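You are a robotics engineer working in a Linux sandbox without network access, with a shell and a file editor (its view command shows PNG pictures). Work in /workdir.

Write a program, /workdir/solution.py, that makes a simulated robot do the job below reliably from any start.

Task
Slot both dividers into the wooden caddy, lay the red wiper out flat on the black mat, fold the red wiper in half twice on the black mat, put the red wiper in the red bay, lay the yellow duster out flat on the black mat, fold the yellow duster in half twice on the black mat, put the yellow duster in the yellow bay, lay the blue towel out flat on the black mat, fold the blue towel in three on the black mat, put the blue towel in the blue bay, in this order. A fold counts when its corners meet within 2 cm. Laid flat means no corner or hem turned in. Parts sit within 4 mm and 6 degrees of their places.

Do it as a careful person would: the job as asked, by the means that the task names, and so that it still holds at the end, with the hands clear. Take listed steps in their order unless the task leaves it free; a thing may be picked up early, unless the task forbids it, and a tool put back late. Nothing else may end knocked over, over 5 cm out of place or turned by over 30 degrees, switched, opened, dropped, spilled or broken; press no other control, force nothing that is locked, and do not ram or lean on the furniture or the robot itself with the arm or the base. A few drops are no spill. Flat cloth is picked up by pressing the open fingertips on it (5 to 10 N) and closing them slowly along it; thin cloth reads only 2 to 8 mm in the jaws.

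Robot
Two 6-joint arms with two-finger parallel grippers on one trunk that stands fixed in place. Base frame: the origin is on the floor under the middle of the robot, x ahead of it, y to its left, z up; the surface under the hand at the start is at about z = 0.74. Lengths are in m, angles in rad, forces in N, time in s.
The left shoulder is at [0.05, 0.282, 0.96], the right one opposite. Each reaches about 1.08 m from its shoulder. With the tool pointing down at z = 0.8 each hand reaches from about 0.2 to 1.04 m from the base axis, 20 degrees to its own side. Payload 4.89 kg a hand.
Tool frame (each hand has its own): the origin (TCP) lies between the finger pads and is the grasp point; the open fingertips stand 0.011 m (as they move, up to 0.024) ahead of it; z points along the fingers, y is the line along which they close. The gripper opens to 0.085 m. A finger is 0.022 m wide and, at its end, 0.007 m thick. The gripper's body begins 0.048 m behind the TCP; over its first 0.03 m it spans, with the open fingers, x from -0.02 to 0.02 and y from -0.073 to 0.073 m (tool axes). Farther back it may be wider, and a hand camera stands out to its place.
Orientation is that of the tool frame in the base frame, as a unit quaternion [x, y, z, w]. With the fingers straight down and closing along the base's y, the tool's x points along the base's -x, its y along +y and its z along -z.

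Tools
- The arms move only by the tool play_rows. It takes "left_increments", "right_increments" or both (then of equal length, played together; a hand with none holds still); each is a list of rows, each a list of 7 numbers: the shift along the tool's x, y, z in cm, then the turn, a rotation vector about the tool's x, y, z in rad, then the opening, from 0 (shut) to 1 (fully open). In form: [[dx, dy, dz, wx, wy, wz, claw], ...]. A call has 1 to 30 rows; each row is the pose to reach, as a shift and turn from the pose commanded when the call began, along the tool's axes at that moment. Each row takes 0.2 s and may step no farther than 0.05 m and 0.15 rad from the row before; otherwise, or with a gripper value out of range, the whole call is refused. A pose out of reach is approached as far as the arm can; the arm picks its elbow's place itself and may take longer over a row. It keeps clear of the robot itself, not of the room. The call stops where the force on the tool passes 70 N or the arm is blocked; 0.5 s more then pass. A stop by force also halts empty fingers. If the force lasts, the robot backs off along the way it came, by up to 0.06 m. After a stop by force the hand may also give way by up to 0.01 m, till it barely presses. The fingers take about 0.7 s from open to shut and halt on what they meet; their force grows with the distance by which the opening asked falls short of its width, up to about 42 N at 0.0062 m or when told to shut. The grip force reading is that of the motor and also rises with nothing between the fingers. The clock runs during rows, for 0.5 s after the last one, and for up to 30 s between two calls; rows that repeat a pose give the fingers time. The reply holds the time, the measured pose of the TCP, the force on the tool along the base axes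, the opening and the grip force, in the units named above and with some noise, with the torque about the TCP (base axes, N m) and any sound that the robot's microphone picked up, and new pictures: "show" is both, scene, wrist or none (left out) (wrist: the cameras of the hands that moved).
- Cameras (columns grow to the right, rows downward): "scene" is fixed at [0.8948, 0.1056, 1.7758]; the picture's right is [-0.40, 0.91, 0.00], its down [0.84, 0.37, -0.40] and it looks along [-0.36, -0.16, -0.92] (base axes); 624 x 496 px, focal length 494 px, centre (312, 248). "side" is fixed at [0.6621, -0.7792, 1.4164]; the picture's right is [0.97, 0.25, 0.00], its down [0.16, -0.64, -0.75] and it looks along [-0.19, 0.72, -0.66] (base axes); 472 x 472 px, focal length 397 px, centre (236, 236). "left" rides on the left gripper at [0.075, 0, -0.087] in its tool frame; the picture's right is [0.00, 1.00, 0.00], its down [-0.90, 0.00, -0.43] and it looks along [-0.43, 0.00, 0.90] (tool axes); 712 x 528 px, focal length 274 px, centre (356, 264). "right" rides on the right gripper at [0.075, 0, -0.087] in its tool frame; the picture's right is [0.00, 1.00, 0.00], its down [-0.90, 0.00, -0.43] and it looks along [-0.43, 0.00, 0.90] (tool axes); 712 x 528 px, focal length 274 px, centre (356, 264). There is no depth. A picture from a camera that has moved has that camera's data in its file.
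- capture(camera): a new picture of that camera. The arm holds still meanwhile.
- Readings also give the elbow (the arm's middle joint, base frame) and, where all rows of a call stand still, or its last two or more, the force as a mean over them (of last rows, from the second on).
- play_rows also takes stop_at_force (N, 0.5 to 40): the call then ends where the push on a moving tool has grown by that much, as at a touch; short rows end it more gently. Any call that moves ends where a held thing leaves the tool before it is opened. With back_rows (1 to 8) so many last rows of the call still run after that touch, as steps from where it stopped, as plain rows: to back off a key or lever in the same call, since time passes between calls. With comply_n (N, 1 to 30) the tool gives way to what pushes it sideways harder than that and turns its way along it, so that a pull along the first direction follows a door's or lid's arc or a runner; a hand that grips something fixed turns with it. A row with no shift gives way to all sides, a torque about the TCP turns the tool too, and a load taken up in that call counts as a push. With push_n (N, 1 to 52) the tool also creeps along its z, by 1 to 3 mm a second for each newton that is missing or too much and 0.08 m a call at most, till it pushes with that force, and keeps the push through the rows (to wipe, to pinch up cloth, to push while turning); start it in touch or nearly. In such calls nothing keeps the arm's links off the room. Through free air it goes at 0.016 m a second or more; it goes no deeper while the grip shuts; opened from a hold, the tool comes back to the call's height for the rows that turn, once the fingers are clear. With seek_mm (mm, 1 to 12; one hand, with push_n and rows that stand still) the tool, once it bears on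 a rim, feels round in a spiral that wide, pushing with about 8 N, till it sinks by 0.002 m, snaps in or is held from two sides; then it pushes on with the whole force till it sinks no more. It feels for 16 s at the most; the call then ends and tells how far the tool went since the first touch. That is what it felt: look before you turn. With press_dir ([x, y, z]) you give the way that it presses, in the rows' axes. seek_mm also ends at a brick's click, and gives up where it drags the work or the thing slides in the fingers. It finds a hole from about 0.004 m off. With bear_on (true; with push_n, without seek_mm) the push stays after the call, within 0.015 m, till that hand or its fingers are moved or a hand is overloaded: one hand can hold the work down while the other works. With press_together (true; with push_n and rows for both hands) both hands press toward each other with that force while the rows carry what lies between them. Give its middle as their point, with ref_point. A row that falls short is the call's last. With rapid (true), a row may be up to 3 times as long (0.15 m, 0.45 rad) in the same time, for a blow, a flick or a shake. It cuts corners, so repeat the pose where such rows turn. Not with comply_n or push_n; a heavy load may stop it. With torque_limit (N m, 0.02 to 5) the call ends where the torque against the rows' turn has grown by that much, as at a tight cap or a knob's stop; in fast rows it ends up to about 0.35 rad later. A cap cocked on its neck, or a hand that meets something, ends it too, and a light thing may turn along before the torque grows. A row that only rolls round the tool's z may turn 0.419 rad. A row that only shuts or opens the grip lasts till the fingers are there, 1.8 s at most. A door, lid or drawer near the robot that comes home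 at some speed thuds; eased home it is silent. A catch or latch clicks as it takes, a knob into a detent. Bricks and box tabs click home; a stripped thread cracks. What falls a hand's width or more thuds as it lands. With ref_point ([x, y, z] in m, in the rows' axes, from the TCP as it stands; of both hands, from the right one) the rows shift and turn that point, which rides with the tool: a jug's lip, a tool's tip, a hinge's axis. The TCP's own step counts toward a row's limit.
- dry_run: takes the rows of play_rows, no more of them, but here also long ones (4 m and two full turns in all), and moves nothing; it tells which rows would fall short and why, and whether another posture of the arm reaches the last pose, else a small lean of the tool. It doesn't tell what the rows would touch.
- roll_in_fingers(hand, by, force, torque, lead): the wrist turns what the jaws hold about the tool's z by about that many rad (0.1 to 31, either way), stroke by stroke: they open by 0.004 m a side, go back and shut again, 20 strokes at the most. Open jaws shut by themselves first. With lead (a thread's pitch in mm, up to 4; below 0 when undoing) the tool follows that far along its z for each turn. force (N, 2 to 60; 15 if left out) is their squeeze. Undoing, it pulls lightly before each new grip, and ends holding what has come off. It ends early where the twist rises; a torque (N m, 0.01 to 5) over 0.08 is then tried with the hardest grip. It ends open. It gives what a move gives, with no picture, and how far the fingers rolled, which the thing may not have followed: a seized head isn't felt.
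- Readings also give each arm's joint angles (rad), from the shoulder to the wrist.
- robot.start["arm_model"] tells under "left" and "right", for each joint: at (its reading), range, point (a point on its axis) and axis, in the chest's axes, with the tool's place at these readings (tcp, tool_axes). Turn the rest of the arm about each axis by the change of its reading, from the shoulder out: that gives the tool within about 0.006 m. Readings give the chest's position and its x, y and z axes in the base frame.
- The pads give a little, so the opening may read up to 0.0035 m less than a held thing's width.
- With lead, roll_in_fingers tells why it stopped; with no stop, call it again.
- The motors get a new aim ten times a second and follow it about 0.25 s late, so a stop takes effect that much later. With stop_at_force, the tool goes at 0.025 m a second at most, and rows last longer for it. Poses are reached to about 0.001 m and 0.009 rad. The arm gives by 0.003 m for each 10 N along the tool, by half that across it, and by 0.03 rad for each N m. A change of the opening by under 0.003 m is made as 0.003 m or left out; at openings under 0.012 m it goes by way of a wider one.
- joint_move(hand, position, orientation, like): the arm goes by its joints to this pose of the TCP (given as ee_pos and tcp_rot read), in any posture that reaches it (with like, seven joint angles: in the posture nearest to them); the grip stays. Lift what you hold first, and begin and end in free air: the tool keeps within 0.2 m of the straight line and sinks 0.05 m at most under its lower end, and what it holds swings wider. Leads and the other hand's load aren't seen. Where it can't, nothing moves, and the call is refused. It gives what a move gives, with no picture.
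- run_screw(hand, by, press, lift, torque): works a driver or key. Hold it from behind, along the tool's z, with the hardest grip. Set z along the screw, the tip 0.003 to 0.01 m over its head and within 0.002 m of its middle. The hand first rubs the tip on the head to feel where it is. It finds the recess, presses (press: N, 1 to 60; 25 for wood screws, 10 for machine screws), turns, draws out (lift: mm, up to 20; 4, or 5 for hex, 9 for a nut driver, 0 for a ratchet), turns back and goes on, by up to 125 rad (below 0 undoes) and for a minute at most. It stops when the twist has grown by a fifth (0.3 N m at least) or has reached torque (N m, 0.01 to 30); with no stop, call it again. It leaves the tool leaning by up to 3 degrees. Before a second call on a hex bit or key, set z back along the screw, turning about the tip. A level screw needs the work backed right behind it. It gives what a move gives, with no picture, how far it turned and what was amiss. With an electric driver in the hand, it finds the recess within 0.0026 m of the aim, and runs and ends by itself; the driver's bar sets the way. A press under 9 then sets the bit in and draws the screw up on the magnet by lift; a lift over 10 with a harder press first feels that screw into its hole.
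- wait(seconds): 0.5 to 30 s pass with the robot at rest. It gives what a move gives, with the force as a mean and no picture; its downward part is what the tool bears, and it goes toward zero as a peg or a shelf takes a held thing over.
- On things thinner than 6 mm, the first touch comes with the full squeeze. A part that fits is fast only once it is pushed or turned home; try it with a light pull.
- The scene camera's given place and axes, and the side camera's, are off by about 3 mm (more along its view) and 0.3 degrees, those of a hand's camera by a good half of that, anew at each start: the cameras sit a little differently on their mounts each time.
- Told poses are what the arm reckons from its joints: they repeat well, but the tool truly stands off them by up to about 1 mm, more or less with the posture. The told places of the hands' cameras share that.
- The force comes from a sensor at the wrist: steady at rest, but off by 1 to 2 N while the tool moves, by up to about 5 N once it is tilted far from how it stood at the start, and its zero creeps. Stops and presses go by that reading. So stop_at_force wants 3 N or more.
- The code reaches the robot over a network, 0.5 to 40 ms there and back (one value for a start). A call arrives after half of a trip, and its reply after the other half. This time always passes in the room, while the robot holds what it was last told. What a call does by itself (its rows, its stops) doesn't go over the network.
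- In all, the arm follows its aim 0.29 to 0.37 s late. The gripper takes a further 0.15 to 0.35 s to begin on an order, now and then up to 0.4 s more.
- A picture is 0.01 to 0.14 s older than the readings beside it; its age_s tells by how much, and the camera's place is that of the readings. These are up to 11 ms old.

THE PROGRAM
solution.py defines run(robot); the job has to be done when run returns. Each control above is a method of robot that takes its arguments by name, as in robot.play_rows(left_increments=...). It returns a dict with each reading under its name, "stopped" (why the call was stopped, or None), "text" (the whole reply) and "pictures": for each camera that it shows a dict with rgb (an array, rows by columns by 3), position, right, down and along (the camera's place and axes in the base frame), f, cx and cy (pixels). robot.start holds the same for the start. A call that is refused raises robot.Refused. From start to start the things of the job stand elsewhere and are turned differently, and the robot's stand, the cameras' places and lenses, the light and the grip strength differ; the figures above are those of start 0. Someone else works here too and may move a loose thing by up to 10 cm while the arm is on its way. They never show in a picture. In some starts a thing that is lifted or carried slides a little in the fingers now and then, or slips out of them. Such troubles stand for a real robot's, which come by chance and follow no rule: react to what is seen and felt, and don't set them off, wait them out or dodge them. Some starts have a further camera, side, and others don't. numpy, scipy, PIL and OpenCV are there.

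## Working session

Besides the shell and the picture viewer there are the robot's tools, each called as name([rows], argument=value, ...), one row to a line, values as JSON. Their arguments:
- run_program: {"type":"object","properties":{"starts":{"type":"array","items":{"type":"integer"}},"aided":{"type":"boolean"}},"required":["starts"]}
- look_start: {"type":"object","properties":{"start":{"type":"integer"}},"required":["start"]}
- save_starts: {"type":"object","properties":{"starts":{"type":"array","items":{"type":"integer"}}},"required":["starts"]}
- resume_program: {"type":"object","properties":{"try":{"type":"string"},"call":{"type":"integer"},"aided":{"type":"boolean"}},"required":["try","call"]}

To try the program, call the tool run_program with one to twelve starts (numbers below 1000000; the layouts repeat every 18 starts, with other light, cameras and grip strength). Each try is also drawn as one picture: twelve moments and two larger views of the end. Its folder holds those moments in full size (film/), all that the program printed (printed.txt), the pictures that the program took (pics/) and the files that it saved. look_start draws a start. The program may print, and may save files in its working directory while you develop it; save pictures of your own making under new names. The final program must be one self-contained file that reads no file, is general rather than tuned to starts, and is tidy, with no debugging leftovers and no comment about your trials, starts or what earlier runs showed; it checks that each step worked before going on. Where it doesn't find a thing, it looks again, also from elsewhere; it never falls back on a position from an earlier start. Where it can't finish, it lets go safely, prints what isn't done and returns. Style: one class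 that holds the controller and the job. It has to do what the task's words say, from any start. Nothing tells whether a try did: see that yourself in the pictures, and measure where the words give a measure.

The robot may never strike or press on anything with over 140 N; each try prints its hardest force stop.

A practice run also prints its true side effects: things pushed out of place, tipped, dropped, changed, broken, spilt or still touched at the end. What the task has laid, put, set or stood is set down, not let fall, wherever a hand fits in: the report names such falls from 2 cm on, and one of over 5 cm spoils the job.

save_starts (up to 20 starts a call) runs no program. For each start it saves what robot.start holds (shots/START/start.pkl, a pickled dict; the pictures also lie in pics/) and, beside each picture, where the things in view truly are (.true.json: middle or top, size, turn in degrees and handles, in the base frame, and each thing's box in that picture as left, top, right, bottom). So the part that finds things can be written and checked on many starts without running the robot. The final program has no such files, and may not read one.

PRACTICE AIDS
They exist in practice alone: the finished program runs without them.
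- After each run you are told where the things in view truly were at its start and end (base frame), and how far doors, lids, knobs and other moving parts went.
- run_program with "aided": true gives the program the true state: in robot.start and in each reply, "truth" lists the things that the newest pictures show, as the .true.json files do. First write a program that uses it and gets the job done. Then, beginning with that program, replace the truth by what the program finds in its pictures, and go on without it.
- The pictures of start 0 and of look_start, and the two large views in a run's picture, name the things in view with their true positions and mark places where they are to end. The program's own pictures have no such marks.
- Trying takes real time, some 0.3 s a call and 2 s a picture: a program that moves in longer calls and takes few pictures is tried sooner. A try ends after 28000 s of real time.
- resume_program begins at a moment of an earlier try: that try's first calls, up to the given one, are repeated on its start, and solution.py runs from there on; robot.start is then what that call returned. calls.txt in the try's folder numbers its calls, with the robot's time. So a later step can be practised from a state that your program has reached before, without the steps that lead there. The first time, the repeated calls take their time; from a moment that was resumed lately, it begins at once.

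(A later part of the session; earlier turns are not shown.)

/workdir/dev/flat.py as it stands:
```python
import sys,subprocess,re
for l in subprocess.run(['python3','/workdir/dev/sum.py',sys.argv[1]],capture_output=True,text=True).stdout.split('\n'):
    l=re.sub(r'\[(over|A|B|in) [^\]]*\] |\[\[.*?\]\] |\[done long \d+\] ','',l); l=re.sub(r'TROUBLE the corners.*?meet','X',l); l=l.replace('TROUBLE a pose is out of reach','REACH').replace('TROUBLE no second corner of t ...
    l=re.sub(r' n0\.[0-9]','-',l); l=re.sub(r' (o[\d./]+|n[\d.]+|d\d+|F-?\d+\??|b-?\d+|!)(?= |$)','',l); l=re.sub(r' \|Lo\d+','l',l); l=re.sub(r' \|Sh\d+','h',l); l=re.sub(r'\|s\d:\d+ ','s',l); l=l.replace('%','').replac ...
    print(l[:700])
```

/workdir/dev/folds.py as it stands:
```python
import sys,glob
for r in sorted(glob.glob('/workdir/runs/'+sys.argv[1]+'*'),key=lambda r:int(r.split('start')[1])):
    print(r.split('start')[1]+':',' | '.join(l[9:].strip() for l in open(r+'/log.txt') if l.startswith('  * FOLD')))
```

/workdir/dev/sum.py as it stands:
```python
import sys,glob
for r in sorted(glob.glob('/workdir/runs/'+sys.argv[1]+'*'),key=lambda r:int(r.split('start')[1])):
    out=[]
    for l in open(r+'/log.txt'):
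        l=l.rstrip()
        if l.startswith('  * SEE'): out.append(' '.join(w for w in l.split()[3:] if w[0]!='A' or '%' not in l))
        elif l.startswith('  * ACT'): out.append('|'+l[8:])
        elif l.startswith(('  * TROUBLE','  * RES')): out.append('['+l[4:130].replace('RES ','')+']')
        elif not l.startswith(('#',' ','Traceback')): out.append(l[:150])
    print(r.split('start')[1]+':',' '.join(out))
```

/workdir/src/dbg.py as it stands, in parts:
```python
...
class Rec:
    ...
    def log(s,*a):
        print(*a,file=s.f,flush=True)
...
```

run_program(starts=[0,2,3,5,7,9,10,11,12,14,15,16], aided=true)

```text
start 0: the program ran to its end; ended at 748 s after 427 calls; force stops 0; side effects: none; picture: runs/116_start0/film.png
truly, at the start (base frame, m): long divider middle [0.747, -0.226, 0.772], turned -93.0 degrees; short divider middle [0.707, -0.224, 0.772], turned -93.0 degrees; red wiper middle [0.679, 0.157, 0.757], its own corners [[0.66, 0.254, 0.741], [0.626, 0.16, 0.741], [0.69, 0.133, 0.756], [0.663, 0.202, 0.76]], 22% lying open; black mat top [0.412, 0.125, 0.744], turned -90.0 degrees; red bay top [0.372, -0.155, 0.746], turned -90.0 degrees; yellow duster middle [0.84, 0.041, 0.757], its own corners [[0.856, 0.148, 0.744], [0.843, 0.069, 0.741], [0.777, -0.064, 0.741], [0.908, 0.047, 0.741]], 27% lying open; yellow bay top [0.562, -0.155, 0.746], turned -90.0 degrees; blue towel middle [0.606, 0.414, 0.757], its own corners [[0.647, 0.501, 0.741], [0.653, 0.398, 0.741], [0.601, 0.326, 0.741], [0.5, 0.364, 0.741]], 27% lying open; blue bay top [0.467, -0.31, 0.746], turned -90.0 degrees; wooden caddy middle [0.467, -0.225, 0.762], turned -90.0 degrees; divider rest middle [0.727, -0.225, 0.752], turned -93.0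 degrees; red scrap tray middle [0.627, 0.565, 0.756], turned -90.0 degrees
truly, at the end (base frame, m): long divider middle [0.747, -0.226, 0.772], turned -93.0 degrees; short divider middle [0.707, -0.224, 0.772], turned -93.0 degrees; red wiper middle [0.356, -0.155, 0.75], its own corners [[0.293, -0.217, 0.751], [0.294, -0.215, 0.749], [0.299, -0.217, 0.747], [0.299, -0.215, 0.761]], 26% lying open; black mat top [0.412, 0.125, 0.744], turned -90.0 degrees; red bay top [0.372, -0.156, 0.746], turned -90.0 degrees; yellow duster middle [0.544, -0.156, 0.75], its own corners [[0.489, -0.216, 0.747], [0.48, -0.206, 0.747], [0.48, -0.218, 0.753], [0.489, -0.217, 0.751]], 26% lying open; yellow bay top [0.562, -0.156, 0.746], turned -90.0 degrees; blue towel middle [0.606, 0.414, 0.757], its own corners [[0.647, 0.501, 0.741], [0.653, 0.398, 0.741], [0.601, 0.326, 0.741], [0.5, 0.364, 0.741]], 27% lying open; blue bay top [0.467, -0.311, 0.746], turned -90.0 degrees; divider rest middle [0.727, -0.225, 0.752], turned -93.0 degrees; wooden caddy middle [0.467, -0.225, 0.762], turned -90.0 degrees; red scrap tray middle [0.627, 0.565, 0.756], turned -90.0 degrees; short stitching lock middle [0.622, -0.54, 0.748], turned -96.0 degrees; blue impeller middle [0.577, 0.69, 0.758], turned -78.0 degrees; long stitching lock middle [0.752, -0.54, 0.748], turned -87.0 degrees; long stitching lock middle [0.622, -0.59, 0.748], turned -90.0 degrees
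trouble: a pose is out of reach
trouble: a pose is out of reach

start 2: the program ran to its end; ended at 701 s after 408 calls; force stops 0; side effects: wp wiper is still touched; picture: runs/116_start2/film.png
truly, at the start (base frame, m): long divider middle [0.865, -0.258, 0.772], turned -88.0 degrees; short divider middle [0.825, -0.259, 0.772], turned -88.0 degrees; red wiper middle [0.769, 0.092, 0.758], its own corners [[0.74, 0.187, 0.756], [0.711, 0.093, 0.741], [0.817, 0.056, 0.741], [0.773, 0.172, 0.741]], 27% lying open; black mat top [0.512, 0.075, 0.744], turned -90.0 degrees; red bay top [0.472, -0.205, 0.746], turned -90.0 degrees; yellow duster middle [0.967, 0.114, 0.754], its own corners [[0.963, 0.228, 0.741], [0.952, 0.137, 0.74], [0.959, -0.035, 0.741], [0.984, 0.149, 0.75]], 25% lying open; yellow bay top [0.662, -0.205, 0.746], turned -90.0 degrees; blue towel middle [0.684, 0.349, 0.756], its own corners [[0.716, 0.425, 0.741], [0.714, 0.32, 0.741], [0.681, 0.248, 0.741], [0.562, 0.387, 0.742]], 35% lying open; blue bay top [0.567, -0.36, 0.746], turned -90.0 degrees; wooden caddy middle [0.567, -0.275, 0.762], turned -90.0 degrees; red scrap tray middle [0.727, 0.515, 0.756], turned -90.0 degrees; divider rest middle [0.845, -0.259, 0.752], turned -88.0 degrees; blue impeller middle [0.677, 0.64, 0.758], turned -78.0 degrees
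truly, at the end (base frame, m): long divider middle [0.865, -0.258, 0.772], turned -88.0 degrees; short divider middle [0.825, -0.259, 0.772], turned -88.0 degrees; red wiper middle [0.602, 0.006, 1.006], its own corners [[0.585, 0.103, 0.872], [0.592, 0.105, 1.058], [0.594, -0.086, 1.025], [0.578, -0.132, 0.93]], 11% lying open; black mat top [0.512, 0.075, 0.744], turned -90.0 degrees; red bay top [0.472, -0.205, 0.746], turned -90.0 degrees; yellow duster middle [0.967, 0.114, 0.754], its own corners [[0.963, 0.228, 0.741], [0.952, 0.137, 0.74], [0.959, -0.035, 0.741], [0.984, 0.149, 0.75]], 25% lying open; yellow bay top [0.662, -0.205, 0.746], turned -90.0 degrees; blue towel middle [0.684, 0.349, 0.756], its own corners [[0.716, 0.425, 0.741], [0.714, 0.32, 0.741], [0.681, 0.248, 0.741], [0.562, 0.387, 0.742]], 35% lying open; blue bay top [0.567, -0.36, 0.746], turned -90.0 degrees; wooden caddy middle [0.567, -0.275, 0.762], turned -90.0 degrees

start 3: the program ran to its end; ended at 782 s after 449 calls; force stops 0; side effects: wp duster is still touched; picture: runs/116_start3/film.png
truly, at the start (base frame, m): long divider middle [0.759, -0.328, 0.772], turned -72.0 degrees; short divider middle [0.721, -0.34, 0.772], turned -72.0 degrees; red wiper middle [0.678, 0.01, 0.754], its own corners [[0.61, 0.095, 0.741], [0.616, 0.013, 0.741], [0.701, -0.025, 0.741], [0.677, 0.074, 0.745]], 30% lying open; black mat top [0.412, 0.025, 0.744], turned -90.0 degrees; red bay top [0.372, -0.255, 0.746], turned -90.0 degrees; yellow duster middle [0.821, 0.035, 0.753], its own corners [[0.815, 0.149, 0.743], [0.803, 0.058, 0.74], [0.768, -0.093, 0.741], [0.904, 0.06, 0.741]], 32% lying open; yellow bay top [0.562, -0.255, 0.746], turned -90.0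 degrees; blue towel middle [0.629, 0.283, 0.758], its own corners [[0.653, 0.384, 0.741], [0.683, 0.272, 0.741], [0.654, 0.191, 0.741], [0.504, 0.235, 0.741]], 33% lying open; blue bay top [0.467, -0.41, 0.746], turned -90.0 degrees; wooden caddy middle [0.467, -0.325, 0.762], turned -90.0 degrees; divider rest middle [0.74, -0.334, 0.752], turned -72.0 degrees; red scrap tray middle [0.627, 0.465, 0.756], turned -90.0 degrees
truly, at the end (base frame, m): long divider middle [0.759, -0.328, 0.772], turned -72.0 degrees; short divider middle [0.721, -0.34, 0.772], turned -72.0 degrees; red wiper middle [0.354, -0.254, 0.75], its own corners [[0.292, -0.316, 0.752], [0.298, -0.316, 0.747], [0.297, -0.315, 0.756], [0.29, -0.313, 0.755]], 27% lying open; black mat top [0.412, 0.025, 0.744], turned -90.0 degrees; red bay top [0.372, -0.255, 0.746], turned -90.0 degrees; yellow duster middle [0.419, -0.255, 0.825], its own corners [[0.406, -0.312, 0.772], [0.407, -0.307, 0.759], [0.412, -0.314, 0.762], [0.428, -0.314, 0.766]], 8% lying open; yellow bay top [0.562, -0.256, 0.746], turned -90.0 degrees; blue towel middle [0.629, 0.283, 0.758], its own corners [[0.653, 0.384, 0.741], [0.683, 0.272, 0.741], [0.654, 0.191, 0.741], [0.504, 0.235, 0.741]], 33% lying open; blue bay top [0.467, -0.41, 0.746], turned -90.0 degrees; wooden caddy middle [0.467, -0.325, 0.762], turned -90.0 degrees; red scrap tray middle [0.627, 0.465, 0.756], turned -90.0 degrees; blue impeller middle [0.577, 0.59, 0.758], turned -78.0 degrees; divider rest middle [0.74, -0.334, 0.752], turned -72.0 degrees; cracked impeller middle [0.687, 0.59, 0.758], turned -90.0 degrees

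start 5: the program ran to its end; ended at 700 s after 426 calls; force stops 0; side effects: none; picture: runs/116_start5/film.png
truly, at the start (base frame, m): long divider middle [0.761, -0.22, 0.772], turned -88.0 degrees; short divider middle [0.721, -0.221, 0.772], turned -88.0 degrees; red wiper middle [0.653, 0.142, 0.754], its own corners [[0.596, 0.221, 0.741], [0.612, 0.161, 0.741], [0.692, 0.138, 0.763], [0.605, 0.202, 0.748]], 25% lying open; black mat top [0.412, 0.125, 0.744], turned -90.0 degrees; red bay top [0.372, -0.155, 0.746], turned -90.0 degrees; yellow duster middle [0.87, 0.131, 0.754], its own corners [[0.867, 0.245, 0.743], [0.844, 0.157, 0.74], [0.877, -0.004, 0.741], [0.867, 0.17, 0.76]], 21% lying open; yellow bay top [0.562, -0.155, 0.746], turned -90.0 degrees; blue towel middle [0.619, 0.416, 0.759], its own corners [[0.63, 0.484, 0.744], [0.669, 0.4, 0.741], [0.603, 0.33, 0.741], [0.506, 0.376, 0.741]], 27% lying open; blue bay top [0.467, -0.31, 0.746], turned -90.0 degrees; divider rest middle [0.741, -0.221, 0.752], turned -88.0 degrees; wooden caddy middle [0.467, -0.225, 0.762], turned -90.0 degrees; red scrap tray middle [0.627, 0.565, 0.756], turned -90.0 degrees
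truly, at the end (base frame, m): long divider middle [0.761, -0.22, 0.772], turned -88.0 degrees; short divider middle [0.721, -0.221, 0.772], turned -88.0 degrees; red wiper middle [0.363, -0.15, 0.751], its own corners [[0.286, -0.191, 0.753], [0.305, -0.206, 0.751], [0.307, -0.205, 0.76], [0.3, -0.203, 0.753]], 27% lying open; black mat top [0.412, 0.125, 0.744], turned -90.0 degrees; red bay top [0.372, -0.156, 0.746], turned -90.0 degrees; yellow duster middle [0.326, 0.102, 0.747], its own corners [[0.435, 0.228, 0.748], [0.427, -0.023, 0.75], [0.264, -0.022, 0.758], [0.337, 0.207, 0.748]], 70% lying open; yellow bay top [0.562, -0.156, 0.746], turned -90.0 degrees; blue towel middle [0.619, 0.416, 0.759], its own corners [[0.63, 0.484, 0.744], [0.669, 0.4, 0.741], [0.603, 0.33, 0.741], [0.506, 0.376, 0.741]], 27% lying open; blue bay top [0.467, -0.311, 0.746], turned -90.0 degrees; wooden caddy middle [0.467, -0.225, 0.762], turned -90.0 degrees
trouble: a pose is out of reach
trouble: a pose is out of reach

start 7: the program ran to its end; ended at 701 s after 399 calls; force stops 0; side effects: none; picture: runs/116_start7/film.png
truly, at the start (base frame, m): long divider middle [0.693, -0.311, 0.772], turned -100.0 degrees; short divider middle [0.654, -0.304, 0.772], turned -100.0 degrees; red wiper middle [0.625, -0.038, 0.756], its own corners [[0.586, 0.06, 0.76], [0.564, -0.022, 0.741], [0.666, -0.074, 0.741], [0.629, 0.037, 0.743]], 24% lying open; black mat top [0.362, -0.025, 0.744], turned -90.0 degrees; red bay top [0.322, -0.305, 0.746], turned -90.0 degrees; yellow duster middle [0.802, -0.02, 0.753], its own corners [[0.811, 0.097, 0.741], [0.782, 0.007, 0.74], [0.746, -0.125, 0.741], [0.829, 0.009, 0.778]], 23% lying open; yellow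 bay top [0.512, -0.305, 0.746], turned -90.0 degrees; blue towel middle [0.586, 0.245, 0.757], its own corners [[0.622, 0.317, 0.741], [0.583, 0.241, 0.741], [0.557, 0.151, 0.741], [0.473, 0.203, 0.741]], 27% lying open; blue bay top [0.417, -0.46, 0.746], turned -90.0 degrees; divider rest middle [0.673, -0.307, 0.752], turned -100.0 degrees; wooden caddy middle [0.417, -0.375, 0.762], turned -90.0 degrees
truly, at the end (base frame, m): long divider middle [0.693, -0.311, 0.772], turned -100.0 degrees; short divider middle [0.654, -0.304, 0.772], turned -100.0 degrees; red wiper middle [0.304, -0.307, 0.75], its own corners [[0.239, -0.368, 0.75], [0.243, -0.368, 0.748], [0.25, -0.374, 0.747], [0.244, -0.363, 0.755]], 28% lying open; black mat top [0.362, -0.025, 0.744], turned -90.0 degrees; red bay top [0.322, -0.305, 0.746], turned -90.0 degrees; yellow duster middle [0.378, -0.016, 0.751], its own corners [[0.498, -0.132, 0.745], [0.486, 0.112, 0.746], [0.26, 0.097, 0.745], [0.318, -0.093, 0.753]], 75% lying open; yellow bay top [0.512, -0.305, 0.746], turned -90.0 degrees; blue towel middle [0.586, 0.245, 0.757], its own corners [[0.622, 0.317, 0.741], [0.583, 0.241, 0.741], [0.557, 0.151, 0.741], [0.473, 0.203, 0.741]], 27% lying open; blue bay top [0.417, -0.46, 0.746], turned -90.0 degrees; wooden caddy middle [0.417, -0.375, 0.762], turned -90.0 degrees; divider rest middle [0.673, -0.307, 0.752], turned -100.0 degrees; short stitching lock middle [0.572, -0.69, 0.748], turned -96.0 degrees

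start 9: the program ran to its end; ended at 700 s after 411 calls; force stops 0; side effects: wp duster is still touched; picture: runs/116_start9/film.png
truly, at the start (base frame, m): long divider middle [0.884, -0.261, 0.772], turned -75.0 degrees; short divider middle [0.845, -0.272, 0.772], turned -75.0 degrees; red wiper middle [0.755, 0.108, 0.756], its own corners [[0.705, 0.199, 0.759], [0.694, 0.117, 0.741], [0.8, 0.088, 0.741], [0.738, 0.187, 0.745]], 21% lying open; black mat top [0.512, 0.075, 0.744], turned -90.0 degrees; red bay top [0.472, -0.205, 0.746], turned -90.0 degrees; yellow duster middle [0.954, 0.109, 0.756], its own corners [[0.992, 0.213, 0.743], [0.954, 0.131, 0.74], [0.879, 0.003, 0.741], [0.961, 0.138, 0.777]], 23% lying open; yellow bay top [0.662, -0.205, 0.746], turned -90.0 degrees; blue towel middle [0.748, 0.371, 0.756], its own corners [[0.781, 0.459, 0.741], [0.807, 0.351, 0.742], [0.753, 0.256, 0.744], [0.641, 0.367, 0.741]], 29% lying open; blue bay top [0.567, -0.36, 0.746], turned -90.0 degrees; wooden caddy middle [0.567, -0.275, 0.762], turned -90.0 degrees; red scrap tray middle [0.727, 0.515, 0.756], turned -90.0 degrees; divider rest middle [0.864, -0.267, 0.752], turned -75.0 degrees
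truly, at the end (base frame, m): long divider middle [0.884, -0.261, 0.772], turned -75.0 degrees; short divider middle [0.845, -0.272, 0.772], turned -75.0 degrees; red wiper middle [0.446, -0.204, 0.752], its own corners [[0.381, -0.24, 0.751], [0.408, -0.26, 0.766], [0.381, -0.249, 0.775], [0.381, -0.255, 0.769]], 26% lying open; black mat top [0.512, 0.075, 0.744], turned -90.0 degrees; red bay top [0.472, -0.206, 0.746], turned -90.0 degrees; yellow duster middle [0.502, 0.084, 0.747], its own corners [[0.646, 0.194, 0.745], [0.602, -0.027, 0.747], [0.371, -0.029, 0.748], [0.389, 0.217, 0.745]], 91% lying open; yellow bay top [0.662, -0.206, 0.746], turned -90.0 degrees; blue towel middle [0.748, 0.371, 0.756], its own corners [[0.781, 0.459, 0.741], [0.807, 0.351, 0.742], [0.753, 0.256, 0.744], [0.641, 0.367, 0.741]], 29% lying open; blue bay top [0.567, -0.361, 0.746], turned -90.0 degrees; wooden caddy middle [0.567, -0.275, 0.762], turned -90.0 degrees; divider rest middle [0.864, -0.267, 0.752], turned -75.0 degrees
trouble: the corners of the yellow cloth do not meet

start 10: the program ran to its end; ended at 715 s after 412 calls; force stops 0; side effects: none; picture: runs/116_start10/film.png
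truly, at the start (base frame, m): long divider middle [0.824, -0.187, 0.772], turned -87.0 degrees; short divider middle [0.784, -0.189, 0.772], turned -87.0 degrees; red wiper middle [0.691, 0.103, 0.755], its own corners [[0.633, 0.182, 0.741], [0.649, 0.122, 0.741], [0.756, 0.089, 0.741], [0.638, 0.173, 0.743]], 25% lying open; black mat top [0.462, 0.075, 0.744], turned -90.0 degrees; red bay top [0.422, -0.205, 0.746], turned -90.0 degrees; yellow duster middle [0.893, 0.055, 0.755], its own corners [[0.861, 0.163, 0.744], [0.881, 0.072, 0.74], [0.953, -0.043, 0.741], [0.931, 0.116, 0.741]], 30% lying open; yellow bay top [0.612, -0.205, 0.746], turned -90.0 degrees; blue towel middle [0.706, 0.364, 0.757], its own corners [[0.775, 0.449, 0.741], [0.777, 0.36, 0.741], [0.701, 0.284, 0.741], [0.582, 0.348, 0.741]], 29% lying open; blue bay top [0.517, -0.36, 0.746], turned -90.0 degrees; wooden caddy middle [0.517, -0.275, 0.762], turned -90.0 degrees; red scrap tray middle [0.677, 0.515, 0.756], turned -90.0 degrees; divider rest middle [0.804, -0.188, 0.752], turned -87.0 degrees; cracked impeller middle [0.737, 0.64, 0.758], turned -90.0 degrees; blue impeller middle [0.627, 0.64, 0.758], turned -78.0 degrees
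truly, at the end (base frame, m): long divider middle [0.824, -0.187, 0.772], turned -87.0 degrees; short divider middle [0.784, -0.189, 0.772], turned -87.0 degrees; red wiper middle [0.409, -0.207, 0.75], its own corners [[0.353, -0.272, 0.752], [0.343, -0.263, 0.753], [0.343, -0.262, 0.749], [0.348, -0.262, 0.747]], 27% lying open; black mat top [0.462, 0.075, 0.744], turned -90.0 degrees; red bay top [0.422, -0.205, 0.746], turned -90.0 degrees; yellow duster middle [0.602, -0.21, 0.75], its own corners [[0.55, -0.272, 0.753], [0.566, -0.26, 0.746], [0.541, -0.271, 0.747], [0.542, -0.273, 0.747]], 26% lying open; yellow bay top [0.612, -0.205, 0.746], turned -90.0 degrees; blue towel middle [0.706, 0.364, 0.757], its own corners [[0.775, 0.449, 0.741], [0.777, 0.36, 0.741], [0.701, 0.284, 0.741], [0.582, 0.348, 0.741]], 29% lying open; blue bay top [0.517, -0.36, 0.746], turned -90.0 degrees; wooden caddy middle [0.517, -0.275, 0.762], turned -90.0 degrees; red scrap tray middle [0.677, 0.515, 0.756], turned -90.0 degrees; blue impeller middle [0.627, 0.64, 0.758], turned -78.0 degrees; divider rest middle [0.804, -0.188, 0.752], turned -87.0 degrees; cracked impeller middle [0.737, 0.64, 0.758], turned -90.0 degrees; short stitching lock middle [0.672, -0.59, 0.748], turned -96.0 degrees

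start 11: the program ran to its end; ended at 701 s after 407 calls; force stops 0; side effects: wp wiper is still touched; picture: runs/116_start11/film.png
truly, at the start (base frame, m): long divider middle [0.863, -0.236, 0.772], turned -90.0 degrees; short divider middle [0.823, -0.236, 0.772], turned -90.0 degrees; red wiper middle [0.771, 0.062, 0.756], its own corners [[0.714, 0.152, 0.755], [0.718, 0.065, 0.741], [0.816, 0.028, 0.741], [0.743, 0.114, 0.764]], 23% lying open; black mat top [0.512, 0.075, 0.744], turned -90.0 degrees; red bay top [0.472, -0.205, 0.746], turned -90.0 degrees; yellow duster middle [0.967, 0.075, 0.756], its own corners [[0.954, 0.179, 0.741], [0.952, 0.088, 0.741], [0.941, -0.056, 0.741], [1.036, 0.113, 0.741]], 29% lying open; yellow bay top [0.662, -0.205, 0.746], turned -90.0 degrees; blue towel middle [0.729, 0.341, 0.755], its own corners [[0.731, 0.412, 0.748], [0.772, 0.351, 0.742], [0.783, 0.266, 0.741], [0.625, 0.291, 0.741]], 27% lying open; blue bay top [0.567, -0.36, 0.746], turned -90.0 degrees; wooden caddy middle [0.567, -0.275, 0.762], turned -90.0 degrees; divider rest middle [0.843, -0.236, 0.752], turned -90.0 degrees; short stitching lock middle [0.722, -0.59, 0.748], turned -96.0 degrees; red scrap tray middle [0.727, 0.515, 0.756], turned -90.0 degrees
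truly, at the end (base frame, m): long divider middle [0.863, -0.236, 0.772], turned -90.0 degrees; short divider middle [0.823, -0.236, 0.772], turned -90.0 degrees; red wiper middle [0.46, 0.079, 0.748], its own corners [[0.382, 0.192, 0.762], [0.438, -0.005, 0.746], [0.548, -0.071, 0.745], [0.556, 0.152, 0.745]], 70% lying open; black mat top [0.512, 0.075, 0.744], turned -90.0 degrees; red bay top [0.472, -0.205, 0.746], turned -90.0 degrees; yellow duster middle [0.967, 0.075, 0.756], its own corners [[0.954, 0.179, 0.741], [0.952, 0.088, 0.741], [0.941, -0.056, 0.741], [1.036, 0.113, 0.741]], 29% lying open; yellow bay top [0.662, -0.205, 0.746], turned -90.0 degrees; blue towel middle [0.729, 0.341, 0.755], its own corners [[0.731, 0.412, 0.748], [0.772, 0.351, 0.742], [0.783, 0.266, 0.741], [0.625, 0.291, 0.741]], 27% lying open; blue bay top [0.567, -0.36, 0.746], turned -90.0 degrees; wooden caddy middle [0.567, -0.275, 0.762], turned -90.0 degrees

start 12: the program ran to its end; ended at 679 s after 391 calls; force stops 0; side effects: none; picture: runs/116_start12/film.png
truly, at the start (base frame, m): long divider middle [0.894, -0.311, 0.772], turned -85.0 degrees; short divider middle [0.854, -0.314, 0.772], turned -85.0 degrees; red wiper middle [0.779, 0.057, 0.755], its own corners [[0.745, 0.157, 0.758], [0.713, 0.073, 0.744], [0.814, 0.018, 0.741], [0.806, 0.132, 0.758]], 29% lying open; black mat top [0.512, 0.025, 0.744], turned -90.0 degrees; red bay top [0.472, -0.255, 0.746], turned -90.0 degrees; yellow duster middle [0.934, 0.006, 0.755], its own corners [[0.964, 0.114, 0.741], [0.929, 0.026, 0.74], [0.859, -0.106, 0.741], [1.011, 0.005, 0.741]], 28% lying open; yellow bay top [0.662, -0.255, 0.746], turned -90.0 degrees; blue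 towel middle [0.756, 0.301, 0.759], its own corners [[0.778, 0.377, 0.741], [0.798, 0.293, 0.741], [0.74, 0.211, 0.741], [0.64, 0.267, 0.741]], 26% lying open; blue bay top [0.567, -0.41, 0.746], turned -90.0 degrees; wooden caddy middle [0.567, -0.325, 0.762], turned -90.0 degrees; divider rest middle [0.874, -0.313, 0.752], turned -85.0 degrees; short stitching lock middle [0.722, -0.64, 0.748], turned -96.0 degrees; red scrap tray middle [0.727, 0.465, 0.756], turned -90.0 degrees
truly, at the end (base frame, m): long divider middle [0.894, -0.311, 0.772], turned -85.0 degrees; short divider middle [0.854, -0.314, 0.772], turned -85.0 degrees; red wiper middle [0.455, -0.257, 0.75], its own corners [[0.393, -0.317, 0.754], [0.398, -0.317, 0.747], [0.391, -0.314, 0.747], [0.387, -0.309, 0.751]], 26% lying open; black mat top [0.512, 0.025, 0.744], turned -90.0 degrees; red bay top [0.472, -0.255, 0.746], turned -90.0 degrees; yellow duster middle [0.644, -0.258, 0.749], its own corners [[0.591, -0.32, 0.747], [0.589, -0.297, 0.746], [0.578, -0.315, 0.753], [0.585, -0.318, 0.753]], 27% lying open; yellow bay top [0.662, -0.255, 0.746], turned -90.0 degrees; blue towel middle [0.579, -0.408, 0.753], its own corners [[0.679, -0.359, 0.747], [0.695, -0.456, 0.747], [0.447, -0.45, 0.757], [0.445, -0.388, 0.747]], 35% lying open; blue bay top [0.567, -0.41, 0.746], turned -90.0 degrees; wooden caddy middle [0.567, -0.325, 0.762], turned -90.0 degrees; red scrap tray middle [0.727, 0.465, 0.756], turned -90.0 degrees; blue impeller middle [0.677, 0.59, 0.758], turned -78.0 degrees; short stitching lock middle [0.722, -0.64, 0.748], turned -96.0 degrees; long stitching lock middle [0.722, -0.69, 0.748], turned -90.0 degrees; cracked impeller middle [0.787, 0.59, 0.758], turned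 -90.0 degrees; medium stitching lock middle [0.722, -0.74, 0.748], turned -84.0 degrees

start 14: the program ran to its end; ended at 684 s after 397 calls; force stops 0; side effects: none; picture: runs/116_start14/film.png
truly, at the start (base frame, m): long divider middle [0.727, -0.31, 0.772], turned -79.0 degrees; short divider middle [0.688, -0.318, 0.772], turned -79.0 degrees; red wiper middle [0.609, 0.018, 0.755], its own corners [[0.569, 0.12, 0.756], [0.544, 0.027, 0.741], [0.651, -0.019, 0.741], [0.637, 0.108, 0.741]], 31% lying open; black mat top [0.362, 0.025, 0.744], turned -90.0 degrees; red bay top [0.322, -0.255, 0.746], turned -90.0 degrees; yellow duster middle [0.814, 0.011, 0.753], its own corners [[0.824, 0.125, 0.741], [0.8, 0.038, 0.74], [0.795, -0.139, 0.741], [0.833, 0.056, 0.763]], 23% lying open; yellow bay top [0.512, -0.255, 0.746], turned -90.0 degrees; blue towel middle [0.619, 0.292, 0.758], its own corners [[0.639, 0.372, 0.741], [0.671, 0.321, 0.741], [0.605, 0.2, 0.741], [0.515, 0.245, 0.741]], 25% lying open; blue bay top [0.417, -0.41, 0.746], turned -90.0 degrees; wooden caddy middle [0.417, -0.325, 0.762], turned -90.0 degrees; divider rest middle [0.707, -0.314, 0.752], turned -79.0 degrees; short stitching lock middle [0.572, -0.64, 0.748], turned -96.0 degrees; long stitching lock middle [0.702, -0.64, 0.748], turned -87.0 degrees; red scrap tray middle [0.577, 0.465, 0.756], turned -90.0 degrees; long stitching lock middle [0.572, -0.69, 0.748], turned -90.0 degrees
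truly, at the end (base frame, m): long divider middle [0.727, -0.31, 0.772], turned -79.0 degrees; short divider middle [0.688, -0.318, 0.772], turned -79.0 degrees; red wiper middle [0.303, -0.258, 0.75], its own corners [[0.248, -0.322, 0.755], [0.245, -0.317, 0.749], [0.237, -0.315, 0.751], [0.238, -0.317, 0.755]], 27% lying open; black mat top [0.362, 0.025, 0.744], turned -90.0 degrees; red bay top [0.322, -0.255, 0.746], turned -90.0 degrees; yellow duster middle [0.491, -0.256, 0.749], its own corners [[0.435, -0.321, 0.747], [0.425, -0.31, 0.747], [0.427, -0.315, 0.749], [0.435, -0.315, 0.751]], 26% lying open; yellow bay top [0.512, -0.255, 0.746], turned -90.0 degrees; blue towel middle [0.425, -0.414, 0.751], its own corners [[0.292, -0.467, 0.747], [0.288, -0.364, 0.748], [0.487, -0.368, 0.747], [0.559, -0.459, 0.747]], 40% lying open; blue bay top [0.417, -0.41, 0.746], turned -90.0 degrees; wooden caddy middle [0.417, -0.325, 0.762], turned -90.0 degrees; red scrap tray middle [0.577, 0.465, 0.756], turned -90.0 degrees; blue impeller middle [0.527, 0.59, 0.758], turned -78.0 degrees; short stitching lock middle [0.572, -0.64, 0.748], turned -96.0 degrees; long stitching lock middle [0.572, -0.69, 0.748], turned -90.0 degrees; cracked impeller middle [0.637, 0.59, 0.758], turned -90.0 degrees; medium stitching lock middle [0.572, -0.74, 0.748], turned -84.0 degrees

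start 15: the program ran to its end; ended at 701 s after 398 calls; force stops 0; side effects: wp towel is still touched; picture: runs/116_start15/film.png
truly, at the start (base frame, m): long divider middle [0.793, -0.229, 0.772], turned -92.0 degrees; short divider middle [0.753, -0.228, 0.772], turned -92.0 degrees; red wiper middle [0.727, 0.124, 0.761], its own corners [[0.665, 0.208, 0.743], [0.676, 0.13, 0.743], [0.775, 0.105, 0.741], [0.733, 0.18, 0.76]], 20% lying open; black mat top [0.462, 0.075, 0.744], turned -90.0 degrees; red bay top [0.422, -0.205, 0.746], turned -90.0 degrees; yellow duster middle [0.897, 0.102, 0.757], its own corners [[0.878, 0.208, 0.742], [0.885, 0.116, 0.74], [0.927, -0.027, 0.744], [0.898, 0.158, 0.771]], 20% lying open; yellow bay top [0.612, -0.205, 0.746], turned -90.0 degrees; blue towel middle [0.677, 0.322, 0.755], its own corners [[0.695, 0.39, 0.742], [0.727, 0.312, 0.741], [0.661, 0.234, 0.741], [0.554, 0.298, 0.741]], 27% lying open; blue bay top [0.517, -0.36, 0.746], turned -90.0 degrees; divider rest middle [0.773, -0.229, 0.752], turned -92.0 degrees; wooden caddy middle [0.517, -0.275, 0.762], turned -90.0 degrees; short stitching lock middle [0.672, -0.59, 0.748], turned -96.0 degrees; long stitching lock middle [0.802, -0.59, 0.748], turned -87.0 degrees; red scrap tray middle [0.677, 0.515, 0.756], turned -90.0 degrees
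truly, at the end (base frame, m): long divider middle [0.793, -0.229, 0.772], turned -92.0 degrees; short divider middle [0.753, -0.228, 0.772], turned -92.0 degrees; red wiper middle [0.412, -0.204, 0.75], its own corners [[0.341, -0.258, 0.75], [0.354, -0.263, 0.754], [0.353, -0.265, 0.747], [0.344, -0.26, 0.749]], 27% lying open; black mat top [0.462, 0.075, 0.744], turned -90.0 degrees; red bay top [0.422, -0.205, 0.746], turned -90.0 degrees; yellow duster middle [0.594, -0.209, 0.749], its own corners [[0.543, -0.271, 0.747], [0.531, -0.263, 0.751], [0.532, -0.27, 0.75], [0.536, -0.269, 0.747]], 24% lying open; yellow bay top [0.612, -0.205, 0.746], turned -90.0 degrees; blue towel middle [0.605, 0.051, 1.053], its own corners [[0.594, 0.013, 1.194], [0.63, 0.052, 1.014], [0.579, 0.053, 0.886], [0.615, 0.04, 0.985]], 11% lying open; blue bay top [0.517, -0.36, 0.746], turned -90.0 degrees; wooden caddy middle [0.517, -0.275, 0.762], turned -90.0 degrees; divider rest middle [0.773, -0.229, 0.752], turned -92.0 degrees

start 16: the program ran to its end; ended at 718 s after 425 calls; force stops 0; side effects: wp duster is still touched; picture: runs/116_start16/film.png
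truly, at the start (base frame, m): long divider middle [0.833, -0.249, 0.772], turned -85.0 degrees; short divider middle [0.793, -0.253, 0.772], turned -85.0 degrees; red wiper middle [0.713, 0.085, 0.758], its own corners [[0.685, 0.17, 0.751], [0.662, 0.088, 0.741], [0.788, 0.043, 0.741], [0.701, 0.175, 0.743]], 23% lying open; black mat top [0.462, 0.075, 0.744], turned -90.0 degrees; red bay top [0.422, -0.205, 0.746], turned -90.0 degrees; yellow duster middle [0.925, 0.059, 0.755], its own corners [[0.903, 0.165, 0.741], [0.899, 0.078, 0.74], [0.92, -0.073, 0.741], [0.989, 0.104, 0.741]], 30% lying open; yellow bay top [0.612, -0.205, 0.746], turned -90.0 degrees; blue towel middle [0.685, 0.354, 0.757], its own corners [[0.741, 0.423, 0.741], [0.747, 0.33, 0.741], [0.664, 0.27, 0.741], [0.565, 0.336, 0.741]], 27% lying open; blue bay top [0.517, -0.36, 0.746], turned -90.0 degrees; wooden caddy middle [0.517, -0.275, 0.762], turned -90.0 degrees; red scrap tray middle [0.677, 0.515, 0.756], turned -90.0 degrees; divider rest middle [0.813, -0.251, 0.752], turned -85.0 degrees
truly, at the end (base frame, m): long divider middle [0.833, -0.249, 0.772], turned -85.0 degrees; short divider middle [0.793, -0.253, 0.772], turned -85.0 degrees; red wiper middle [0.402, -0.207, 0.75], its own corners [[0.346, -0.271, 0.752], [0.344, -0.266, 0.747], [0.338, -0.264, 0.747], [0.334, -0.262, 0.75]], 27% lying open; black mat top [0.462, 0.075, 0.744], turned -90.0 degrees; red bay top [0.422, -0.205, 0.746], turned -90.0 degrees; yellow duster middle [0.587, 0.031, 1.037], its own corners [[0.562, 0.04, 1.048], [0.565, 0.048, 0.978], [0.598, -0.132, 1.101], [0.58, 0.001, 0.896]], 14% lying open; yellow bay top [0.612, -0.206, 0.746], turned -90.0 degrees; blue towel middle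 [0.685, 0.354, 0.757], its own corners [[0.741, 0.423, 0.741], [0.747, 0.33, 0.741], [0.664, 0.27, 0.741], [0.565, 0.336, 0.741]], 27% lying open; blue bay top [0.517, -0.361, 0.746], turned -90.0 degrees; wooden caddy middle [0.517, -0.275, 0.762], turned -90.0 degrees; divider rest middle [0.813, -0.251, 0.752], turned -85.0 degrees
trouble: the corners of the yellow cloth do not meet
```

```bash
cd /workdir; python3 dev/flat.py 116 | cut -c1-330; python3 dev/folds.py 116 | cut -c1-1000
```

```text
0: 22 Slh 98 s99 s100 P98 [flat 175] 53 27 [stowed 289] 27 Slh 46 Sh [REACH] [REACH] 36 Sh 75 Sh 70 P91 s95 s94 s96 s96 [flat 636] 49 27
2: 27 Slh-h-lh 82 P95 s93 s93 s95 P95 s95 s94 P94 s94 s95 s94 s93 s94 s94 Sh-h 48 Sh 85 P86 P95 P94 Sh-h
3: 30 Slh 45 Sh 76 P74 Shh 79 P96 s97 s98 s98 [flat 344] 51 27 [stowed 459] 32 Sh 61 Sh 96 s97 s98 s98 P95 s98 s99 s98 [flat 679] 51 27
5: 25 Sl-lh 50 Slh 93 P96 s99 s100 s100 [flat 298] 49 27 [stowed 415] 21 Sh 47 Sh [REACH] [REACH] 30 Sll-hlh
7: 24 Sh 71 P93 s93 s95 s96 s100 [flat 181] 53 27 [stowed 294] 23 Sh 48 Slh 80 Sh 35 Sh 40 Slh-h 82 P
9: 21 Slh 89 P98 s97 s98 [flat 170] 53 27 [stowed 305] 23 Sh 74 P95 s96 s99 s100 [flat 439] 50 29 [X] 29 Slh 43 Slh 88 s4:37
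10: 25 Slh-h 49 Sh 90 P98 s99 [flat 236] 51 26 [stowed 347] 30 Slh 68 P86 P88 s89 s90 P93 s96 s97 s97 s98 [flat 603] 52 25
11: 23 Sh 48 Sh 62 Sh 80 P95 P95 P95 Sh 75 Sllh 41 Slh 61 Sh-h 81 P91 Sh
12: 29 Slh 77 P97 s98 s99 s100 [flat 180] 53 27 [stowed 295] 28 Sh 91 P98 s97 [flat 396] 51 27 [stowed 514] 26 Sh 98 P99 s99 [flat 609] 38 [stowed 678]
14: 31 Sh 86 P97 s99 s100 [flat 133] 53 28 [stowed 244] 23 Sh 97 s98 s98 s5:-2 98 [flat 340] 49 27 [stowed 447] 25 Sh 79 P98 P86 P97 s97 s100 [flat 614] 42 [stowed 683]
15: 20 Slh 87 P96 s99 s100 [flat 170] 52 27 [stowed 288] 20 Sh 79 P93 P89 P93 s96 s98 s98 [flat 473] 53 26 [stowed 586] 27 Sh 95 P97 Sh
16: 23 Slh 56 Sh 89 P95 s98 s100 [flat 234] 53 27 [stowed 354] 30 Sh-h-hlh 96 P87 P97 s97 s98 [flat 604] 51 28 [X] 28 Sl

0: V1r | air L0,3 R3,0 | down L1,2 R2,0 h19 | Q258/129/255/128 a2 o2.8/2.0 d235 F2 L0,3 R1,0 h10 | c2.0 | air 2,4 6,-6 0,-4 -8,6 | land -2,-4 2,6 6,-6 -6,6 =20 h27 | down -2,-4 2,5 4,-6 -4,5 =16 h27 | Q126/132/140/130 a8 o3.2 o4.0 -3,-4 2,5 5,-6 -3,5 =15 h17 | air 2,1 5,-3 0,1 -8,1 | down -3,1 2,-1 3,1 -3,-2 =14 h23 | BAY o4.0 -3,1 2,-1 3,1 -3,-1 =14 h17 | V0y | air L-2,6 R0,-3 | down L-1,3 R1,3 h19 | Q257/128/253/129 a2 o2.0/2.0 d236 F3 L-1,4 R-1,3 h9 | c2.5 | air -1,-2 4,-4 8,1 -10,6 | land -4,-2 4,-6 -8,4 8,4 =16 h24 | down -3,-2 2,-5 -7,4 8,4 =15 h24 | Q128/130/135/136 a7 o2.0 o2.8 -4,-2 2,-6 -7,4 8,3 =16 h16 | air -1,0 4,-7 5,2 -7,4 | down -4,2 4,-8 -4,3 4,4 =15 h20
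2: 
3: V0r | air L-2,2 R-2,-8 | down L1,2 R-1,-6 h20 | Q259/126/255/126 a4 o2.8/2.8 d240 F2 L0,3 R0,-6 h12 | c-1.0 | air 5,0 -8,0 -3,0 7,0 | land -22,0 -32,0 24,1 32,0 =64 h21 | down -22,-1 -33,0 24,1 32,0 =65 h24 | Q130/130/129/133 a4 o4.6 o3.5 -23,-1 -33,0 23,1 32,-1 =65 h14 | air 4,3 -5,1 -6,-1 6,-4 | down -4,1 2,1 4,-2 -2,0 =11 h21 | BAY o3.2 -4,1 2,1 4,-2 -3,0 =12 h17 | V1y | air L0,0 R3,-6 | down L3,1 R2,-7 h19 | Q257/124/258/127 a2 o2.4/2.4 d242 F3 L3,1 R2,-7 h10 | c-0.5 | air -5,0 7,-5 7,-2 -8,7 | land 6,-2 -10,5 6,-4 -2,2 =19 h22 | down 6,-2 -10,5 6,-4 -2,2 =19 h24 | Q125/132/132/134 a5 o2.1 o2.4 6,-2 -10,5 6,-4 -2,1 =19 h14
5: V0r | air L0,1 R0,-2 | down L-1,2 R2,1 h19 | Q257/126/254/129 a2 o2.7/2.3 d233 F3 L-1,3 R1,1 h8 | c0.3 | air 12,-4 -5,6 -7,0 0,-4 | land 11,-6 -3,-2 -5,6 -4,2 =20 h26 | down 11,-6 -3,-2 -5,6 -4,1 =20 h30 | Q125/129/137/136 a9 o2.3 o3.6 12,-6 -4,-2 -4,7 -4,2 =21 h16 | air 17,-6 -6,0 -14,2 4,6 | down -6,4 15,-10 1,2 -9,4 =28 h30 | BAY o3.6 -6,5 14,-10 0,2 -8,4 =26 h27
7: V0r | air L3,-2 R6,0 | down L2,2 R5,0 h20 | Q257/129/258/127 a3 o2.4/2.4 d233 F2 L1,3 R4,-1 h11 | c-1.0 | air 2,2 6,-7 -4,3 -4,1 | land -5,1 5,3 0,-4 0,1 =10 h20 | down 6,3 -6,1 0,-4 0,1 =11 h22 | Q129/131/130/135 a2 o4.8 o3.6 -5,1 6,2 0,-4 0,0 =11 h17 | air 3,0 5,-4 -2,2 -5,2 | down -6,6 1,0 5,-1 -1,-5 =15 h25 | BAY o4.0 -6,6 1,0 5,0 0,-5 =15 h18
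9: V0r | air L8,0 R0,-1 | down L-8,2 R-57,-34 h19 | Q257/126/256/129 a5 o2.8/2.4 d236 F1 L-8,2 R-57,-33 h16 | c1.5 | air -5,8 -5,-2 5,6 4,-12 | land -6,3 5,5 5,-6 -4,-1 =19 h25 | down -6,2 5,4 4,-6 -4,-1 =19 h26 | Q129/131/131/138 a5 o3.6 o4.0 -6,3 6,4 4,-6 -4,-1 =20 h20 | down -3,3 7,3 6,-6 -11,-1 =24 h33 | air 6,-5 -27,7 11,-4 9,2 | down 7,-11 -21,8 7,4 7,-2 =37 h31 | BAY o9.2 o2.0 7,-11 -20,9 7,4 7,-2 =37 h31 | V1y | air L3,0 R0,-4 | down L3,0 R-3,-1 h18 | Q252/128/256/126 a2 o2.0/2.0 d234 F2 L3,0 R-2,-1 h8 | c1.5 | air -10,10 14,-18 14,-14 -18,22 | land -5,19 -6,-33 24,-11 -12,25 =58 h26 | down -4,19 -8,-33 24,-11 -12,25 =58 h25 | Q128/134/139/158 a21 o2.4 o8.4 -5,19 -7,-33 23,-11 -12,25 =58 h25
10: V1r | air L0,4 R2,-1 | down L0,0 R2,1 h19 | Q259/126/255/130 a3 o2.9/2.4 d239 F2 L1,0 R2,1 h8 | c-0.5 | air -2,0 2,-2 3,1 -4,2 | land 6,-2 -10,2 4,0 2,2 =17 h28 | down 5,-2 -11,2 4,0 2,1 =17 h30 | Q126/133/131/128 a3 o2.4 o5.1 4,-2 -12,2 4,0 2,0 =17 h16 | air -10,3 3,-5 5,2 2,-1 | down -1,-3 3,-3 -6,7 4,-2 =14 h24 | BAY o3.5 -1,-3 4,-3 -6,7 4,-2 =14 h22 | V0y | air L-2,-5 R-1,1 | down L3,9 R1,-1 h19 | Q254/126/258/126 a3 o1.9/2.4 d236 F2 L3,8 R1,-1 h9 | c-1.0 | air -6,1 -11,6 8,-1 9,-5 | land -10,3 8,-4 8,-4 -6,4 =20 h28 | down -13,2 7,-2 6,-1 -1,1 =20 h29 | Q122/130/131/126 a6 o1.9 o2.4 -14,3 6,-1 6,-1 2,-1 =20 h20 | air -7,0 -3,-4 6,0 5,2 | down -16,-9 9,2 8,4 -1,3 =27 h27
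11: 
12: V1r | air L-2,3 R-3,0 | down L4,-2 R6,0 h19 | Q256/125/256/132 a2 o2.2/3.0 d234 F1 L3,-2 R3,0 h8 | c-2.0 | air -5,7 -8,2 8,-6 6,-4 | land -8,-1 8,-6 -5,9 6,-1 =20 h27 | down -8,0 8,-6 6,-2 -4,7 =18 h28 | Q126/131/136/140 a7 o3.0 o3.7 -8,0 7,-6 6,-2 -4,8 =18 h22 | air -7,4 0,-3 2,0 4,-2 | down -6,3 1,0 5,-5 -1,3 =14 h21 | BAY o3.3 -6,2 1,0 5,-4 -1,2 =14 h21 | V0y | air L0,2 R-4,-1 | down L0,-2 R10,-1 h19 | Q255/128/252/128 a3 o1.9/1.9 d236 F2 L-1,0 R7,-2 h11 | c-0.5 | air -4,2 6,-4 6,-1 -8,3 | land -5,1 6,-7 6,1 -7,6 =19 h23 | down -5,0 6,-7 -6,5 6,1 =17 h22 | Q126/132/132/135 a4 o1.9 o3.0 -5,1 6,-7 6,1 -6,5 =17 h20 | air -4,4 6,-8 4,1 -6,4 | down -3,-16 -5,8 8,2 1,6 =23 h22 | BAY o2.2 -3,-16 -5,8 8,2 1,6 =23 h22 | V1b | 35 39 | down -30,133 46,133 28,-136 -44,-131 h22 | Q289/83/281/108 a8 o2.2/2.2 -42,136 62,133 32,-141 -51,-127 h27 | air -84,-60 -92,25 81,33 94,2 | down -110,-50 -108,38 108,36 110,-26 h35 | BAY o5.9 -112,-54 -128,43 120,37 122,-25 h31
14: V1r | air L-4,-4 R0,-2 | down L3,6 R0,1 h18 | Q258/127/256/127 a2 o2.9/2.9 d236 F2 L3,6 R0,0 h8 | c0.5 | air -6,4 -6,4 6,-2 7,-6 | land -8,0 7,-4 7,-2 -7,6 =18 h23 | down 7,-4 -8,0 -6,6 7,-1 =17 h25 | Q126/132/135/137 a6 o2.9 o4.9 -8,1 7,-4 7,-2 -6,6 =18 h23 | air -15,20 14,-32 9,8 -9,5 | down -4,-1 4,-3 -6,4 4,-1 =13 h21 | BAY o3.2 -3,-1 5,-3 -5,4 4,-1 =13 h18 | V0y | air L0,-1 R-13,-5 | down L0,0 R9,5 h20 | Q256/129/250/127 a2 o2.0/2.3 d235 F2 L-3,1 R5,1 h12 | c-1.5 | air -4,5 9,-6 4,0 -9,2 | land -6,6 9,-8 6,0 -9,2 =21 h25 | down -6,6 9,-8 6,0 -9,2 =21 h25 | Q128/131/127/140 a5 o2.0 o2.9 -6,6 9,-8 6,0 -9,2 =21 h24 | air 0,4 7,-6 0,2 -8,0 | down -5,5 6,-5 3,0 -5,0 =15 h22 | BAY o2.0 -4,6 6,-5 4,0 -4,0 =15 h22 | V1b | 49 49 | down 42,-140 -62,-134 -43,142 62,132 h20 | Q283/104/279/105 a5 o2.3/2.3 40,-141 -62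,-132 -40,142 63,131 h12 | air 79,44 96,-34 -71,-52 -104,40 | down 99,54 104,-48 -86,-50 -117,46 h31 | BAY o6.7 114,52 118,-50 -80,-46 -152,44 h22
15: V0r | air L-1,6 R0,-5 | down L4,4 R0,4 h18 | Q255/128/260/128 a2 o2.8/2.8 d238 F2 L2,3 R0,2 h12 | c0.8 | air 8,-1 -10,3 -6,2 8,-5 | land -9,2 7,-6 9,-1 -8,5 =19 h26 | down -9,2 6,-6 9,-1 -7,5 =18 h28 | Q127/131/131/144 a7 o3.9 o3.7 -10,2 6,-6 10,-2 -6,6 =20 h23 | air 7,-2 -10,-1 -1,3 5,0 | down -6,4 4,-2 8,-4 -6,2 =15 h26 | BAY o3.2 -5,4 4,-2 7,-4 -6,2 =14 h24 | V1y | air L3,1 R-2,1 | down L0,-1 R-3,3 h19 | Q256/126/255/126 a3 o2.1/2.1 d237 F1 L-1,-1 R-3,4 h8 | c1.3 | air -5,5 -5,-6 4,-1 5,1 | land -7,2 3,-2 -1,0 4,0 =12 h29 | down -10,4 2,-2 5,0 4,-2 =16 h29 | Q126/131/131/128 a6 o2.1 o3.2 -13,4 1,-2 6,0 5,-3 =20 h18 | air -4,3 0,-6 2,1 2,2 | down -8,3 0,1 4,2 4,-5 =15 h22 | BAY o2.3 -8,3 0,1 4,2 4,-5 =15 h15
16: V1r | air L-2,-2 R0,-1 | down L3,5 R1,0 h19 | Q258/129/256/127 a3 o2.8/2.8 d234 F3 L3,5 R0,0 h11 | c-3.2 | air -5,6 -3,0 5,-4 4,-1 | land -8,-1 5,-5 7,-1 -3,6 =15 h21 | down -8,0 5,-4 7,0 -3,6 =15 h23 | Q128/131/134/136 a5 o2.8 o4.5 -9,0 4,-4 6,-1 -2,5 =15 h17 | air -11,15 2,-6 7,-13 3,3 | down -3,0 3,-2 6,-4 -5,5 =14 h20 | BAY o4.8 -4,0 2,-2 6,-4 -6,5 =15 h20 | V0y | air L-1,1 R8,0 | down L1,-1 R-4,-1 h19 | Q255/126/258/126 a3 o2.0/2.0 d235 F3 L1,0 R-4,-1 h10 | c-1.2 | air -12,26 -18,14 16,-22 16,-18 | land -21,-22 34,-22 -10,20 -3,26 =61 h24 | down -20,-22 34,-23 -10,19 -4,26 =62 h26 | Q123/136/144/165 a29 o2.0 o8.1 -21,-22 34,-22 -10,19 -3,26 =61 h23
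```

```bash
cd /workdir; python3 - <<'E'
import glob,sys,re,cv2,numpy as np
I=[]
for r in sorted(glob.glob('runs/116_start*'),key=lambda r:int(r.split('start')[1])):
    fs=sorted(glob.glob(r+'/g[0-9]*.jpg')); L=open(r+'/log.txt').read()
    V=[v for v in re.findall(r'FOLD (V\d[ry])',L)]; res=re.findall(r'FOLD land .* (=\d+)',L)
    for a,b,v,x in zip(fs[::2],fs[1::2],V,res):
        im=np.hstack([cv2.imread(f)[60:280,70:290] for f in (a,b)]); cv2.putText(im,r.split('start')[1]+' '+v+x,(3,16),0,.6,(0,255,255),2,cv2.LINE_AA); I.append((v,im))
I=[x[1] for x in sorted(I,key=lambda x:x[0])]; I+=[I[0]*0]*(-len(I)%3)
cv2.imwrite('dev/m.png',np.vstack([np.hstack(I[i:i+3]) for i in range(0,len(I),3)]))
E
```

```text
(no output)
```

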